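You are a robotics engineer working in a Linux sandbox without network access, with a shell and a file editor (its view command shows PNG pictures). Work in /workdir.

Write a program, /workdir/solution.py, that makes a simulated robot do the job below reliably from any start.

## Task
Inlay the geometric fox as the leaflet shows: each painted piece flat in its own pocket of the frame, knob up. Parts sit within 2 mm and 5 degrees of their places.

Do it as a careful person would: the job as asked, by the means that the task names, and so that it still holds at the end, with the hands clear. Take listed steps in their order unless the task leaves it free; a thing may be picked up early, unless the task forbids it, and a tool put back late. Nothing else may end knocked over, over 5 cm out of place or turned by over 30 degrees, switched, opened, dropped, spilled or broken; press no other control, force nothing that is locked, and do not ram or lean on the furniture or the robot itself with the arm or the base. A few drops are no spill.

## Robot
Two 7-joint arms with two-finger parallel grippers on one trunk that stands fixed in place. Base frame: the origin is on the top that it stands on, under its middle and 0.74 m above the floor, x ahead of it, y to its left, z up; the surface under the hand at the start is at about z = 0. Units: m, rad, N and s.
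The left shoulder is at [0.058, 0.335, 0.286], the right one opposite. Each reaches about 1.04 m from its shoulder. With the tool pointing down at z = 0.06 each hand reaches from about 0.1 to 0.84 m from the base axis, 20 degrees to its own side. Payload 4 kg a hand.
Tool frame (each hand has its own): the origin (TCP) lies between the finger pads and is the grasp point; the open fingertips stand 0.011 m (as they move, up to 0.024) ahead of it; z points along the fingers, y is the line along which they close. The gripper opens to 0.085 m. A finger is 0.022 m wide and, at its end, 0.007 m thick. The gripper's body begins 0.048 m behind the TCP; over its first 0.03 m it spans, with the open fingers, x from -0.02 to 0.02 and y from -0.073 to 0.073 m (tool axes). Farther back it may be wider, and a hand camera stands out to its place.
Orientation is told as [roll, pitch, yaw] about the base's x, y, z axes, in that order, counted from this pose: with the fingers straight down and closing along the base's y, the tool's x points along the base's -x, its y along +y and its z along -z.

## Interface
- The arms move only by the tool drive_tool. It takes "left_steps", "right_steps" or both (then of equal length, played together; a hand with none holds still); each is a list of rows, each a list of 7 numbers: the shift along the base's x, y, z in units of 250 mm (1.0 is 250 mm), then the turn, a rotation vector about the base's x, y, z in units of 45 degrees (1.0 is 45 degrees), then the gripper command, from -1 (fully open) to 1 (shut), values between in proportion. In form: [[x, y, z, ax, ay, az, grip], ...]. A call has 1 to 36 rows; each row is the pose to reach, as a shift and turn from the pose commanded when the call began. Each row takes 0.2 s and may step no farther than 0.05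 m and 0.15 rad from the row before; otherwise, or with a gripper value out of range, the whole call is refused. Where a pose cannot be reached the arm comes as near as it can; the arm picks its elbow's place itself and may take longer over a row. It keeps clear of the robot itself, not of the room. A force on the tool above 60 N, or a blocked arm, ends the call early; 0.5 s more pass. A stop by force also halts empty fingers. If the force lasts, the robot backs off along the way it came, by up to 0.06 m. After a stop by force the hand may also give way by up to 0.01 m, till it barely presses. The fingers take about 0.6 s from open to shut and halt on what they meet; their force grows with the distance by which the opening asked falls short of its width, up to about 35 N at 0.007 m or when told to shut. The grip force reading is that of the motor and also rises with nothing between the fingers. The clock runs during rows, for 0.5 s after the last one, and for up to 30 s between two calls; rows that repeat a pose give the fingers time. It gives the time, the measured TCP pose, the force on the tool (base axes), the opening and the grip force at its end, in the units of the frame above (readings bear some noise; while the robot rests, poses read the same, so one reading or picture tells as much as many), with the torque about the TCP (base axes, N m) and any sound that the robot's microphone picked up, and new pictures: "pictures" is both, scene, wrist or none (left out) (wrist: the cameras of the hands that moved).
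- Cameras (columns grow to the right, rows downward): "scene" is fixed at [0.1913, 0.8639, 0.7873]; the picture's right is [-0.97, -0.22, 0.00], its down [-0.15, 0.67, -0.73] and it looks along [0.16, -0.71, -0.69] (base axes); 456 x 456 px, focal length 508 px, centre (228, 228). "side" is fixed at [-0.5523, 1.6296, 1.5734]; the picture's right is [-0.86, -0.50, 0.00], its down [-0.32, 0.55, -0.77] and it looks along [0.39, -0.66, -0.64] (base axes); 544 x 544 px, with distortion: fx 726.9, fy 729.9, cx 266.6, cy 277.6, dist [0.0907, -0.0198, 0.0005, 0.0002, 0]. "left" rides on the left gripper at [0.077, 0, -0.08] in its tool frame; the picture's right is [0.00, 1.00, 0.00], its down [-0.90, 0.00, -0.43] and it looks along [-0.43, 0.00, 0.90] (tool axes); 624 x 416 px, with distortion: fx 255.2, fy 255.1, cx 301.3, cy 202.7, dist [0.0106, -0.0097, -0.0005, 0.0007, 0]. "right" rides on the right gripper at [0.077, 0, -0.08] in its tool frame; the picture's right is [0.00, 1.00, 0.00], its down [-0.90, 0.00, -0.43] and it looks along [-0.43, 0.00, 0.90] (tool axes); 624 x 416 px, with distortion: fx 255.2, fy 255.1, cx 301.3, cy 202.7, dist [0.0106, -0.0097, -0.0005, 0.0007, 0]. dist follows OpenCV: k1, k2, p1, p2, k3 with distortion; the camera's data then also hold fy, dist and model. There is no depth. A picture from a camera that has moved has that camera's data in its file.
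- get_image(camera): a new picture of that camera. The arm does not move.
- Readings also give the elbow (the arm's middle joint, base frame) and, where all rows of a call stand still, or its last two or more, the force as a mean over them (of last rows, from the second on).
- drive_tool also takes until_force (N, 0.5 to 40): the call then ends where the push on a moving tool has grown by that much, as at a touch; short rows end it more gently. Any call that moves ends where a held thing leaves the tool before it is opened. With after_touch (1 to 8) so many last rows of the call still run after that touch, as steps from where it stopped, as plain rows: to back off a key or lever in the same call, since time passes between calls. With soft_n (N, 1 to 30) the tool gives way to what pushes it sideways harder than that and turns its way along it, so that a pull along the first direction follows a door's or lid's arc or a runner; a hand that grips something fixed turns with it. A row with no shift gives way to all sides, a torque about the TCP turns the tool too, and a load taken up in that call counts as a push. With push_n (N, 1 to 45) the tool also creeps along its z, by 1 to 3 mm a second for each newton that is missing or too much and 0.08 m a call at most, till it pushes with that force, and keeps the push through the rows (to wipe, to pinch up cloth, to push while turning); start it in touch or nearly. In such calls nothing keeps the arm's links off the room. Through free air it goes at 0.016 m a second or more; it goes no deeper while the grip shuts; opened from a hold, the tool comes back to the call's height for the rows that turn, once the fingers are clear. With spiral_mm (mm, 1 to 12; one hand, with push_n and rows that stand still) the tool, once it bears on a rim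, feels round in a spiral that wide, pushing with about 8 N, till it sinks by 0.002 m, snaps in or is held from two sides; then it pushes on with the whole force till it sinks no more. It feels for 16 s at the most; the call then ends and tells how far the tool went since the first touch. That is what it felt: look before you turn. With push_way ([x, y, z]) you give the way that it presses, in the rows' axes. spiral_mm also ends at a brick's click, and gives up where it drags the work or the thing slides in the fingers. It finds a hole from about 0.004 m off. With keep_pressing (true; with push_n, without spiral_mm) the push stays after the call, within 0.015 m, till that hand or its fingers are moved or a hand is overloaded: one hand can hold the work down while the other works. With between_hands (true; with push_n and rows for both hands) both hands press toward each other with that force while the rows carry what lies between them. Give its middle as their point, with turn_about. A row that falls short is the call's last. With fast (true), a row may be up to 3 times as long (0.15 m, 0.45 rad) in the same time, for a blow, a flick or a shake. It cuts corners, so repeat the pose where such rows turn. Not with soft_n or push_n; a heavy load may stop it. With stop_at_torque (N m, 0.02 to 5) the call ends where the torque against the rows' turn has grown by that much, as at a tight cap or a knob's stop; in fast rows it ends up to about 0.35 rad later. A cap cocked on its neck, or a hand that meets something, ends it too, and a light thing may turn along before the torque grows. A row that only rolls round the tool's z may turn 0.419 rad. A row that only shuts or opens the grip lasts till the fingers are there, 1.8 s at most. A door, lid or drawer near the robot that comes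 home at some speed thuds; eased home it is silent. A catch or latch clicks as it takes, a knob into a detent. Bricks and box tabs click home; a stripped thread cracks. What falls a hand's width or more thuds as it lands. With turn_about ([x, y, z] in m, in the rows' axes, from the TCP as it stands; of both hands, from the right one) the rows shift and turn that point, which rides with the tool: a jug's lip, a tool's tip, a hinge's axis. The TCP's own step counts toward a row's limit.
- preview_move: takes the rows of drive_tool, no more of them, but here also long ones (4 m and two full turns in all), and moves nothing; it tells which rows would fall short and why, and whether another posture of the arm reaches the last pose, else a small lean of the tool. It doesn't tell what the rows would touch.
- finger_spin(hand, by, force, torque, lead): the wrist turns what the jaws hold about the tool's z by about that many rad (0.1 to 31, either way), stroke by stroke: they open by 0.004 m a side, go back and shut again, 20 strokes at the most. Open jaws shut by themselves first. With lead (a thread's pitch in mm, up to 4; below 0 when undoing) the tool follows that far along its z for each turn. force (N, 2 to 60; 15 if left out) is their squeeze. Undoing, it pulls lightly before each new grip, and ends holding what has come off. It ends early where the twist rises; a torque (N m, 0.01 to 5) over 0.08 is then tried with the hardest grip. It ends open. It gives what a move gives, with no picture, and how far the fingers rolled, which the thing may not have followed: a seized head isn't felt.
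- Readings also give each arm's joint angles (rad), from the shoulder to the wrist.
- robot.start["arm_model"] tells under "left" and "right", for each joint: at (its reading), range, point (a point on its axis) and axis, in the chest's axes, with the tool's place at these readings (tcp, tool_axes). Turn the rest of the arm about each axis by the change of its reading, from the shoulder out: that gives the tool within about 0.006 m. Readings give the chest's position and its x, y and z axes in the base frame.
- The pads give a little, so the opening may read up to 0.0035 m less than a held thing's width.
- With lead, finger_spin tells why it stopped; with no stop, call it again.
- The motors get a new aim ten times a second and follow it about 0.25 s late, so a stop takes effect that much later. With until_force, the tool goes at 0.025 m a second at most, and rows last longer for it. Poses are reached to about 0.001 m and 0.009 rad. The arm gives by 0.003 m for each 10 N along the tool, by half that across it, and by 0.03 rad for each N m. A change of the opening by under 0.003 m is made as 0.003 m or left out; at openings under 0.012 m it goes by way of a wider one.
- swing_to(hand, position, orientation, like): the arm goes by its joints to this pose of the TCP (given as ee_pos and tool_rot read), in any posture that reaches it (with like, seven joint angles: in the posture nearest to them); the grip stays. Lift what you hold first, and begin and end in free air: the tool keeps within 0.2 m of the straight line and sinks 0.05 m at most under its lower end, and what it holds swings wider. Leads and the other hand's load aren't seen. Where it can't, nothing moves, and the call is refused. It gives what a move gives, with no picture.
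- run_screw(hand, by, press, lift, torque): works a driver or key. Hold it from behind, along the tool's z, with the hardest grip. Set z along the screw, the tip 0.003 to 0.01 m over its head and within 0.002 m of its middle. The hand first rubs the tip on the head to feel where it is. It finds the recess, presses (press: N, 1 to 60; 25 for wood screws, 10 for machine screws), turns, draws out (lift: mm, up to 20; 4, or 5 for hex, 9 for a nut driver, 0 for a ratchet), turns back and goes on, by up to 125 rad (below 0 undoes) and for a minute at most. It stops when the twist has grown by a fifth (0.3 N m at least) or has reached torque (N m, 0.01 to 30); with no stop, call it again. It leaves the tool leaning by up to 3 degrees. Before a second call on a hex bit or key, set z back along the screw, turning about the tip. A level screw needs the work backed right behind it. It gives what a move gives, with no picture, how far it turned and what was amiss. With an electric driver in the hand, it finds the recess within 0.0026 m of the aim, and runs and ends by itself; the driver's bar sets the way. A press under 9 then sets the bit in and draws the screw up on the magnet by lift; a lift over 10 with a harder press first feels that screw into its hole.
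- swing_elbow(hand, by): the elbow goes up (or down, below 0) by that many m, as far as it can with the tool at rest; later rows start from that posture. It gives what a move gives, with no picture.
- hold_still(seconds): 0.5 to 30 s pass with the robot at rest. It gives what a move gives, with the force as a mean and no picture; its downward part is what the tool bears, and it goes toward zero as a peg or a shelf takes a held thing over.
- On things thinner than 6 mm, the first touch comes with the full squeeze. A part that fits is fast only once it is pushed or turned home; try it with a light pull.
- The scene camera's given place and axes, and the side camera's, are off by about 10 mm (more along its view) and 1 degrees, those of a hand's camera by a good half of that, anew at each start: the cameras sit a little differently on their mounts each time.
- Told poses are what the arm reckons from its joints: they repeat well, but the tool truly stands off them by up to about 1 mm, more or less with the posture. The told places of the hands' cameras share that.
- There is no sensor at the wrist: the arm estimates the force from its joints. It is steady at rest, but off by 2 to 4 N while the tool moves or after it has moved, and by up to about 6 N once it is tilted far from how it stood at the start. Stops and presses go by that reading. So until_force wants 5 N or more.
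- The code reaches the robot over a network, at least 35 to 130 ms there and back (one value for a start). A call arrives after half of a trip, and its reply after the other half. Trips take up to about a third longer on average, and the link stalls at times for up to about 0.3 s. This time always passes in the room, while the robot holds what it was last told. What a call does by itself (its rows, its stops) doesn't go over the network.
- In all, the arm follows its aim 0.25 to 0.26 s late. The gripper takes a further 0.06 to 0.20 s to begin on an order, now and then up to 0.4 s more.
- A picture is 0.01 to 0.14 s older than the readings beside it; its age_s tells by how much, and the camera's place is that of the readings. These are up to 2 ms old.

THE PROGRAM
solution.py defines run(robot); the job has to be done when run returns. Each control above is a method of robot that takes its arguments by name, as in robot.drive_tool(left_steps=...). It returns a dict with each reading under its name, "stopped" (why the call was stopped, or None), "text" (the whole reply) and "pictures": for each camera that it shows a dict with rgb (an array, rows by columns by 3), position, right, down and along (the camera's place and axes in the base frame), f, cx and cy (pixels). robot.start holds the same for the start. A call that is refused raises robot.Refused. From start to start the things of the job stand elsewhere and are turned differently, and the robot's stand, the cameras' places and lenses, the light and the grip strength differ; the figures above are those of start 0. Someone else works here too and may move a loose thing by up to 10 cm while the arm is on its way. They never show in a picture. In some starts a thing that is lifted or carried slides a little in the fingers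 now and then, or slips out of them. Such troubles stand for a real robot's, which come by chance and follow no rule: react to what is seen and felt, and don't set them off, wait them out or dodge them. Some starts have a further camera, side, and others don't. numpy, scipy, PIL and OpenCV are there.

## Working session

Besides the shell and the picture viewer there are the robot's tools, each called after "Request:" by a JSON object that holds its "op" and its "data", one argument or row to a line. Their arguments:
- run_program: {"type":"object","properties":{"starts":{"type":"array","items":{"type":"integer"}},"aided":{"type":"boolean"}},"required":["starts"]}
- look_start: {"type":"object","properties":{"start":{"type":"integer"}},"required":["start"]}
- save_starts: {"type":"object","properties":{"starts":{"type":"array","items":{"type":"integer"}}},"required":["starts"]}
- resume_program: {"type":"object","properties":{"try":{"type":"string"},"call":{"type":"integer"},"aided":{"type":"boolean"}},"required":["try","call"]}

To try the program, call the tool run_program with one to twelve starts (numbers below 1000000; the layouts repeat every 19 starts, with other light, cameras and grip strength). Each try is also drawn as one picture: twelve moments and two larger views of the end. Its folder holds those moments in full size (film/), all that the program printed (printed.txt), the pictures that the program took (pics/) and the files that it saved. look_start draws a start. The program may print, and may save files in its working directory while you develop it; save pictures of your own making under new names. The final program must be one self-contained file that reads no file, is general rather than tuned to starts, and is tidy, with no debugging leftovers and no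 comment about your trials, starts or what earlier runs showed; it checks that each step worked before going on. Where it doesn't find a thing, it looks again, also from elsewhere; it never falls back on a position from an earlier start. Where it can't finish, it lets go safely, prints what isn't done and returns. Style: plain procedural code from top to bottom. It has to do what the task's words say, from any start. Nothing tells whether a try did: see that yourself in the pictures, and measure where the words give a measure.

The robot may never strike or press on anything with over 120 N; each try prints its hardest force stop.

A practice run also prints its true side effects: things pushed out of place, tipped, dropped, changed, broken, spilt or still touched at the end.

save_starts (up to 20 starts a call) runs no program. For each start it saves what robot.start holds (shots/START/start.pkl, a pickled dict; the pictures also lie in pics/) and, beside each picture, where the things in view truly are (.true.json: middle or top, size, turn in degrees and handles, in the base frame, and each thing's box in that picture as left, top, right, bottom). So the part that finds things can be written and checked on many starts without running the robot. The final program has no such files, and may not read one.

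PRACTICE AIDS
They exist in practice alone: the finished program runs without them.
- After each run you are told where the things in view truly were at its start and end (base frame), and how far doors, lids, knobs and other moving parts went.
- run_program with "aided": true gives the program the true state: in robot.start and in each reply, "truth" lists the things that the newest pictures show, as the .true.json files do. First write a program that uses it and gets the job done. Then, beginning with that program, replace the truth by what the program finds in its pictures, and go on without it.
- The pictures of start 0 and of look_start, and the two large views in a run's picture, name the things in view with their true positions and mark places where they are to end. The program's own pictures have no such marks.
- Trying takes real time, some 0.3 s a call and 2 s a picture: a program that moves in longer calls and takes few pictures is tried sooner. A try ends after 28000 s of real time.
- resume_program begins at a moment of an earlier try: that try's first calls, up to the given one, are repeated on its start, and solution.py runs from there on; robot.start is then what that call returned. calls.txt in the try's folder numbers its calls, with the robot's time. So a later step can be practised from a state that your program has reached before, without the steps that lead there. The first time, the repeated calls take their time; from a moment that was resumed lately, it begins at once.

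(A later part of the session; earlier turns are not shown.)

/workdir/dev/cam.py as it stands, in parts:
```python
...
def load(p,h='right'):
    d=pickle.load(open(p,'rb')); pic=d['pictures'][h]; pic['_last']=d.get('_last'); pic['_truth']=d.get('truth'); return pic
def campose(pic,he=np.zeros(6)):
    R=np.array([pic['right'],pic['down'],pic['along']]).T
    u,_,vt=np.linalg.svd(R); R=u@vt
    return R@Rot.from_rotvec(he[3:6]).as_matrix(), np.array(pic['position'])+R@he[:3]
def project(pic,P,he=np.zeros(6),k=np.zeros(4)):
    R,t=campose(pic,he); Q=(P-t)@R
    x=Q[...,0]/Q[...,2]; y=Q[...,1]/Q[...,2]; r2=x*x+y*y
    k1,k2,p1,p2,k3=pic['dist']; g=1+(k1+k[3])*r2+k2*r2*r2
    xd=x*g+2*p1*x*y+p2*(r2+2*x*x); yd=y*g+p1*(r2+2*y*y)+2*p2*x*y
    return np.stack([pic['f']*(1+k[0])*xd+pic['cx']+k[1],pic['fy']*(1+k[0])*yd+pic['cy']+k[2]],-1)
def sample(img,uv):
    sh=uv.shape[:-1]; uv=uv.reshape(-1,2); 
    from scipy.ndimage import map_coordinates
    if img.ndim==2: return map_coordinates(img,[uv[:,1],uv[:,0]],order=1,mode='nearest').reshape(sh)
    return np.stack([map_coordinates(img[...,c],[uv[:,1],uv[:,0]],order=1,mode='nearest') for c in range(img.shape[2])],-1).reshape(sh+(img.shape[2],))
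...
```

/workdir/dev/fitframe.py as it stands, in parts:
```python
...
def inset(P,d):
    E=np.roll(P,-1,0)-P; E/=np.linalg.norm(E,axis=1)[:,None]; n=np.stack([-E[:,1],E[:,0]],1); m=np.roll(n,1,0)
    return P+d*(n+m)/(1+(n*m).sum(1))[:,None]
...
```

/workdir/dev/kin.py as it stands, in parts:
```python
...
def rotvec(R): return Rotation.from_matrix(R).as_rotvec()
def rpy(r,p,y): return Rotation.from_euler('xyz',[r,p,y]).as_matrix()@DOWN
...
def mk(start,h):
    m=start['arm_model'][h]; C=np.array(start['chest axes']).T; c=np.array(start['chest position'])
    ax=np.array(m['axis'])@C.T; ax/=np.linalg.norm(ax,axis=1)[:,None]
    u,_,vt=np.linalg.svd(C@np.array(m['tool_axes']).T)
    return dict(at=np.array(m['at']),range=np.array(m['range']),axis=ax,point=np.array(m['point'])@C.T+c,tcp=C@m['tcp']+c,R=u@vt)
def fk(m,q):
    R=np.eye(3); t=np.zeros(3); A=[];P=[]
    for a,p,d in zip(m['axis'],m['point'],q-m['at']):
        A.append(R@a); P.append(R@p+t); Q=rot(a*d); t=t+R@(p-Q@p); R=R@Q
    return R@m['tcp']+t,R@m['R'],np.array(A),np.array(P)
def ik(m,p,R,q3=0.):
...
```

View /workdir/v/a.png

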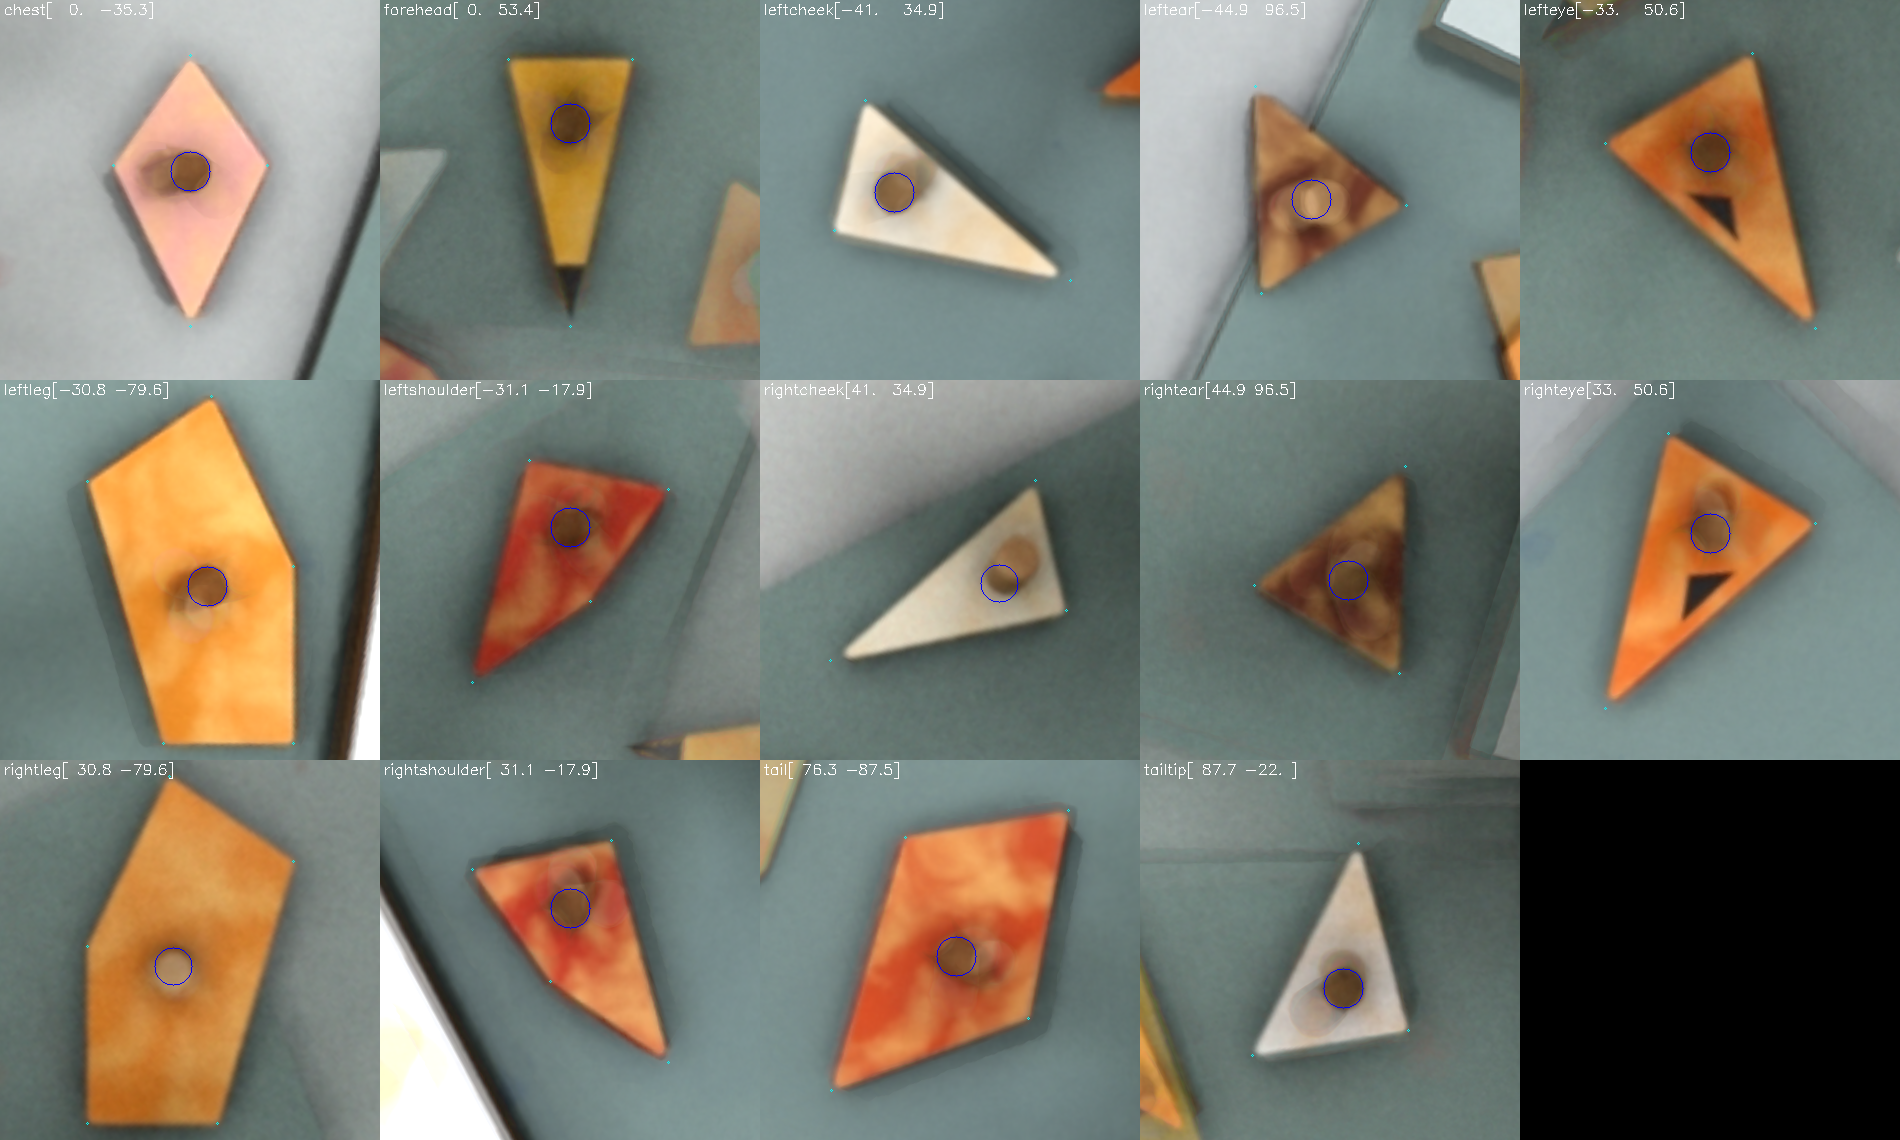

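```bash
cd /workdir; cat > /tmp/t.py <<'E'
import sys; sys.path.insert(0,'/workdir/dev')
from cam import *
import kin, glob, fitframe as FF
np.set_printoptions(precision=3,suppress=True,linewidth=150)
for run in ['runs/005_start5','runs/005_start13']:
  st=pickle.load(open(run+'/start.pkl','rb'))
  for h in ['left','right']:
    A=[];B=[]; m=kin.mk(st,h)
    for f in glob.glob(run+'/[FP]*.pkl'):
        d=pickle.load(open(f,'rb'))
        if d['_hand']!=h: continue
        R,t=campose(d['pictures'][h]); l=d['_last']; Q=kin.rpy(*l[h+'_tool_rot'])
        A.append(np.r_[Q.T@(t-l[h+'_ee_pos'])*1000,Rot.from_matrix(Q.T@R).as_rotvec()*1000])
        p,Q2,_,_=kin.fk(m,np.array(l[h+'_joint angles'])); B.append(np.r_[(p-l[h+'_ee_pos'])*1000,kin.rotvec(Q2@Q.T)*1000])
    print(h,np.mean(A,0),np.std(A,0),'fk',np.std(B,0))
D=pickle.load(open('v/pieces.pk','rb')); K=np.array([0,-.5,-.5,0])
def world(p,z,x):
    R=Rot.from_rotvec([x[3],x[4],0]).as_matrix()@Rot.from_rotvec([0,0,x[5]]).as_matrix()
    return np.concatenate([p,np.broadcast_to(z,p.shape[:-1])[...,None]],-1)/1000@R.T+x[:3]
for (run,nm),(pics,he,x,c,P0) in sorted(D.items(),key=lambda k:k[0][1]):
    P=FF.inset(P0,5.5)-c; pts=np.concatenate([a+np.linspace(0,1,10)[:,None]*(b-a) for a,b in zip(P,np.roll(P,-1,0))])
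    col=[np.median(sample(p['rgb'].astype(np.float32),project(p,world(pts,0.,x),he,K)),0) for p in pics]
    print(nm,run[-2:],np.mean(col,0).round(0),np.array([np.log(k[[0,2]]/k[1]) for k in col]).mean(0))
for s in range(19):
    d=pickle.load(open(f'shots/{s}/start.pkl','rb'))
    print(s,[ (lambda w:(np.median(w[w.sum(1)>np.percentile(w.sum(1),93)],0)))(d['pictures'][h]['rgb'].reshape(-1,3).astype(float)) for h in ['left','right']])
from PIL import Image
ims=[pickle.load(open(f'shots/{s}/start.pkl','rb'))['pictures'][h]['rgb'].max(2) for s in range(19) for h in ['left','right']]
a=np.mean([i<60 for i in ims],0); im=np.uint8(255*np.clip(a*2,0,1)); im=cv2.cvtColor(im,cv2.COLOR_GRAY2RGB)
b=pickle.load(open('runs/003_start3/f2.pkl','rb'))['pictures']['right']['rgb']; b=cv2.convertScaleAbs(b,alpha=2)
M=np.concatenate([im,b],1); M=cv2.resize(M,None,fx=1.5,fy=1.5)
for y in range(0,416,50): cv2.line(M,(0,int(y*1.5)),(1872,int(y*1.5)),(255,0,0),1)
for o in (0,624):
  for x in range(0,624,50): cv2.line(M,(int((x+o)*1.5),0),(int((x+o)*1.5),624),(255,0,0),1)
Image.fromarray(M).save('v/a.png')
E
python3 /tmp/t.py
```

```text
left [  76.613    0.244  -80.572 -348.625 -348.82  1543.131] [0.709 0.596 0.132 0.935 0.904 0.523] fk [0.384 0.288 0.25  0.73  1.222 0.913]
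right [  77.021    0.096  -79.363 -348.534 -348.967 1542.995] [0.382 0.374 0.177 0.987 0.837 0.869] fk [0.395 0.374 0.3   0.896 1.027 1.217]
left [  76.711   -0.174  -80.427 -348.566 -349.07  1542.714] [0.459 0.526 0.174 0.965 0.945 0.656] fk [0.33  0.389 0.244 0.739 0.879 1.394]
right [  76.866    0.099  -79.488 -348.834 -348.994 1542.524] [0.285 0.265 0.21  1.199 0.88  0.549] fk [0.346 0.378 0.267 0.85  0.904 0.921]
chest t5 [172. 125. 111.] [ 0.32 -0.12]
chest 13 [196. 146. 125.] [ 0.295 -0.154]
forehead t5 [138.  97.  34.] [ 0.353 -1.081]
forehead 13 [145. 110.  40.] [ 0.279 -1.034]
leftcheek t5 [184. 172. 150.] [ 0.07  -0.135]
leftear t5 [107.  71.  44.] [ 0.411 -0.472]
leftear 13 [137.  95.  62.] [ 0.369 -0.418]
lefteye t5 [157.  95.  47.] [ 0.504 -0.71 ]
lefteye 13 [141.  89.  43.] [ 0.458 -0.731]
leftleg t5 [195. 130.  58.] [ 0.409 -0.799]
leftleg 13 [201. 137.  62.] [ 0.385 -0.814]
leftshoulder t5 [129.  51.  32.] [ 0.947 -0.479]
leftshoulder 13 [126.  52.  33.] [ 0.89  -0.476]
rightcheek t5 [135. 122. 104.] [ 0.098 -0.168]
rightcheek 13 [134. 126. 108.] [ 0.062 -0.154]
rightear t5 [87. 55. 33.] [ 0.466 -0.541]
rightear 13 [89. 59. 36.] [ 0.41  -0.511]
righteye t5 [162.  88.  38.] [ 0.608 -0.87 ]
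righteye 13 [180. 100.  43.] [ 0.587 -0.87 ]
rightleg t5 [153.  96.  43.] [ 0.472 -0.813]
rightleg 13 [164. 108.  48.] [ 0.42  -0.809]
rightshoulder t5 [150.  86.  53.] [ 0.561 -0.501]
rightshoulder 13 [172.  99.  61.] [ 0.554 -0.498]
tail t5 [166.  93.  54.] [ 0.589 -0.557]
tail 13 [180. 102.  59.] [ 0.579 -0.563]
tailtip t5 [151. 141. 129.] [ 0.074 -0.092]
tailtip 13 [151. 147. 135.] [ 0.035 -0.088]
0 [array([211., 212., 210.]), array([232., 239., 238.])]
1 [array([182., 177., 179.]), array([193., 189., 192.])]
2 [array([217., 210., 211.]), array([211., 202., 207.])]
3 [array([174., 170., 167.]), array([177., 175., 174.])]
4 [array([206., 209., 215.]), array([184., 185., 187.])]
5 [array([177., 176., 173.]), array([212., 212., 214.])]
6 [array([177., 179., 180.]), array([205., 197., 193.])]
7 [array([233., 232., 232.]), array([195., 208., 213.])]
8 [array([181., 183., 191.]), array([194., 198., 207.])]
9 [array([201., 195., 205.]), array([181., 185., 191.])]
10 [array([153., 158., 159.]), array([191., 186., 182.])]
11 [array([196., 193., 194.]), array([201., 205., 211.])]
12 [array([208., 213., 222.]), array([230., 227., 236.])]
13 [array([192., 194., 189.]), array([213., 213., 211.])]
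14 [array([154., 156., 161.]), array([209., 209., 217.])]
15 [array([223., 220., 217.]), array([208., 205., 209.])]
16 [array([218., 220., 221.]), array([232., 244., 253.])]
17 [array([186., 185., 187.]), array([189., 186., 183.])]
18 [array([170., 169., 162.]), array([233., 225., 219.])]
```

View /workdir/v/a.png

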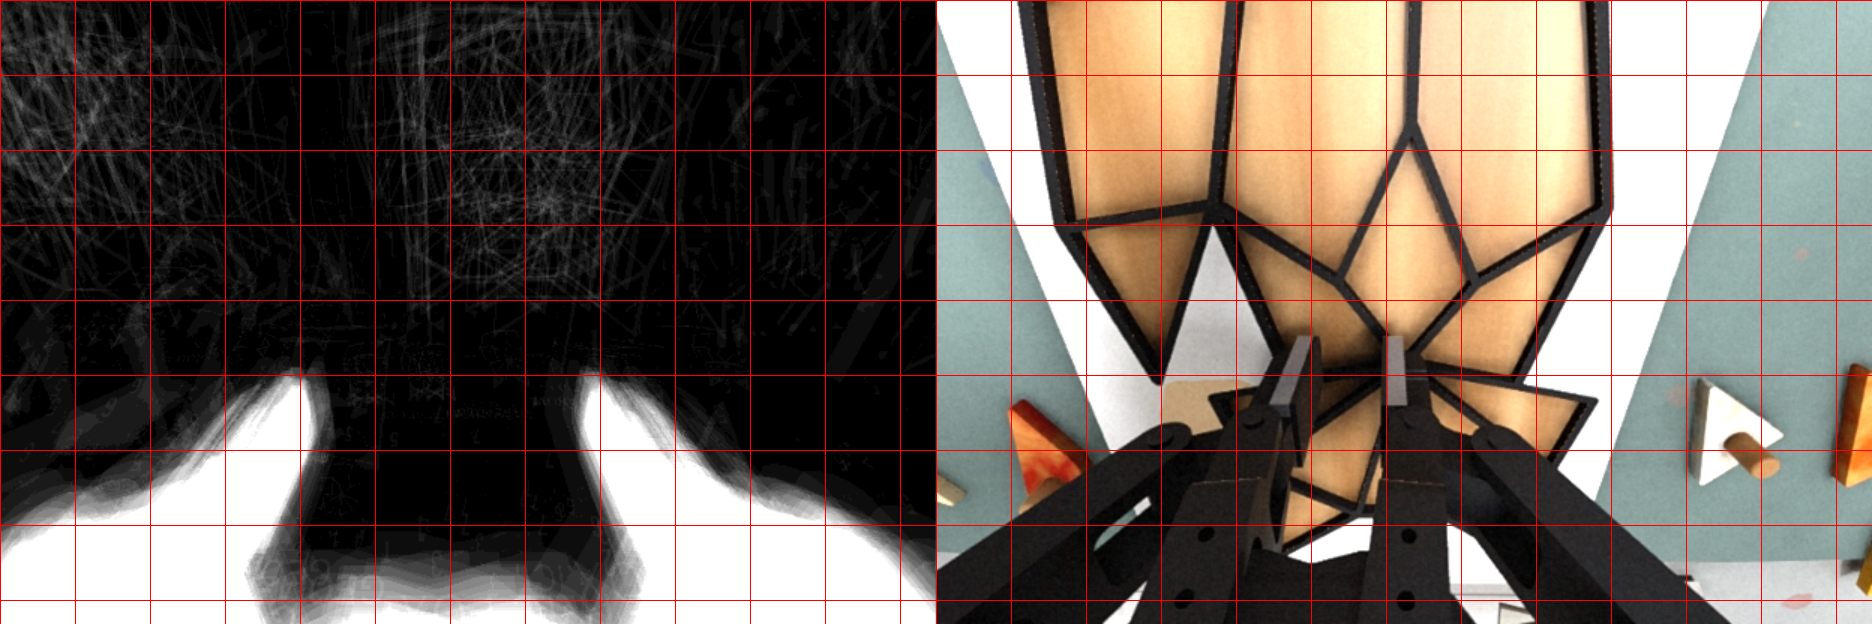

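```bash
cd /workdir; cat > /tmp/t.py <<'E'
import sys; sys.path.insert(0,'/workdir/dev')
import kin, pickle, numpy as np, cv2
from PIL import Image
np.set_printoptions(precision=2,suppress=True,linewidth=150)
M=Image.new('RGB',(1800,600))
for j,(s,h) in enumerate([(2,'left'),(3,'right'),(16,'left')]):
    d=pickle.load(open(f'shots/{s}/start.pkl','rb')); c=d['pictures']['scene']; R=kin.rpy(*d[h+'_tool_rot']); p=np.array(d[h+'_ee_pos'])
    def pr(q):
        v=p+R@q-c['position']; z=v@c['along']; return np.array([v@c['right'],v@c['down']])/z*c['f']+228
    o=pr(np.array([0,0,-.08])); S=2.6
    A=np.array([[S,0,300-S*o[0]],[0,S,300-S*o[1]]]); im=cv2.convertScaleAbs(cv2.warpAffine(c['rgb'],A,(600,600),flags=cv2.INTER_CUBIC),alpha=1.6)
    for q,col in [([0,0,0],(255,0,0)),([.077,0,-.08],(255,0,0)),([-.077,0,-.08],(0,255,0)),([.1,0,-.06],(0,0,255)),([-.1,0,-.06],(0,0,255)),([.09,0,-.18],(0,0,255)),([0,0,-.14],(255,0,0))]:
        cv2.circle(im,tuple((A@np.r_[pr(np.array(q)),1]).astype(int).tolist()),3,col,-1)
    M.paste(Image.fromarray(im),(j*600,0))
M.save('v/a.png')
st=pickle.load(open('shots/1/start.pkl','rb')); m=kin.mk(st,'right')
for q3 in [0,.4,.8]:
  for y in [-.9,-.6,-.3,0,.3,.6,.9]:
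    print(q3,y,[kin.ik(m,np.array([.06+.1,-.33,.03]),kin.rpy(0,a,y),q3) for a in [.55,.7]])
E
python3 /tmp/t.py
```

```text
0 -0.9 [None, None]
0 -0.6 [None, None]
0 -0.3 [None, None]
0 0 [None, None]
0 0.3 [None, None]
0 0.6 [None, None]
0 0.9 [None, None]
0.4 -0.9 [None, array([-0.32,  0.83,  0.4 ,  2.44, -0.63,  0.75, -2.69])]
0.4 -0.6 [None, array([-0.11,  0.82,  0.4 ,  2.4 , -0.52,  0.77, -2.71])]
0.4 -0.3 [array([ 0.1 ,  0.72,  0.4 ,  2.49, -0.5 ,  0.6 , -2.66]), array([ 0.09,  0.82,  0.4 ,  2.37, -0.43,  0.77, -2.72])]
0.4 0 [array([ 0.29,  0.72,  0.4 ,  2.48, -0.4 ,  0.58, -2.65]), array([ 0.29,  0.82,  0.4 ,  2.36, -0.34,  0.75, -2.71])]
0.4 0.3 [array([ 0.47,  0.72,  0.4 ,  2.49, -0.3 ,  0.54, -2.63]), array([ 0.49,  0.82,  0.4 ,  2.37, -0.25,  0.71, -2.69])]
0.4 0.6 [None, array([ 0.69,  0.82,  0.4 ,  2.4 , -0.17,  0.66, -2.68])]
0.4 0.9 [None, array([ 0.9 ,  0.83,  0.4 ,  2.44, -0.09,  0.58, -2.67])]
0.8 -0.9 [None, array([-0.05,  0.96,  0.8 ,  2.45, -0.83,  0.98, -2.36])]
0.8 -0.6 [None, array([ 0.16,  0.95,  0.8 ,  2.41, -0.75,  0.97, -2.36])]
0.8 -0.3 [array([ 0.37,  0.84,  0.8 ,  2.5 , -0.77,  0.78, -2.28]), array([ 0.36,  0.95,  0.8 ,  2.38, -0.68,  0.95, -2.34])]
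0.8 0 [array([ 0.56,  0.84,  0.8 ,  2.49, -0.7 ,  0.74, -2.23]), array([ 0.56,  0.95,  0.8 ,  2.37, -0.62,  0.91, -2.31])]
0.8 0.3 [array([ 0.75,  0.84,  0.8 ,  2.5 , -0.66,  0.69, -2.16]), array([ 0.76,  0.95,  0.8 ,  2.38, -0.57,  0.85, -2.26])]
0.8 0.6 [None, array([ 0.97,  0.95,  0.8 ,  2.41, -0.54,  0.78, -2.2 ])]
0.8 0.9 [None, array([ 1.17,  0.96,  0.8 ,  2.45, -0.52,  0.69, -2.13])]
```

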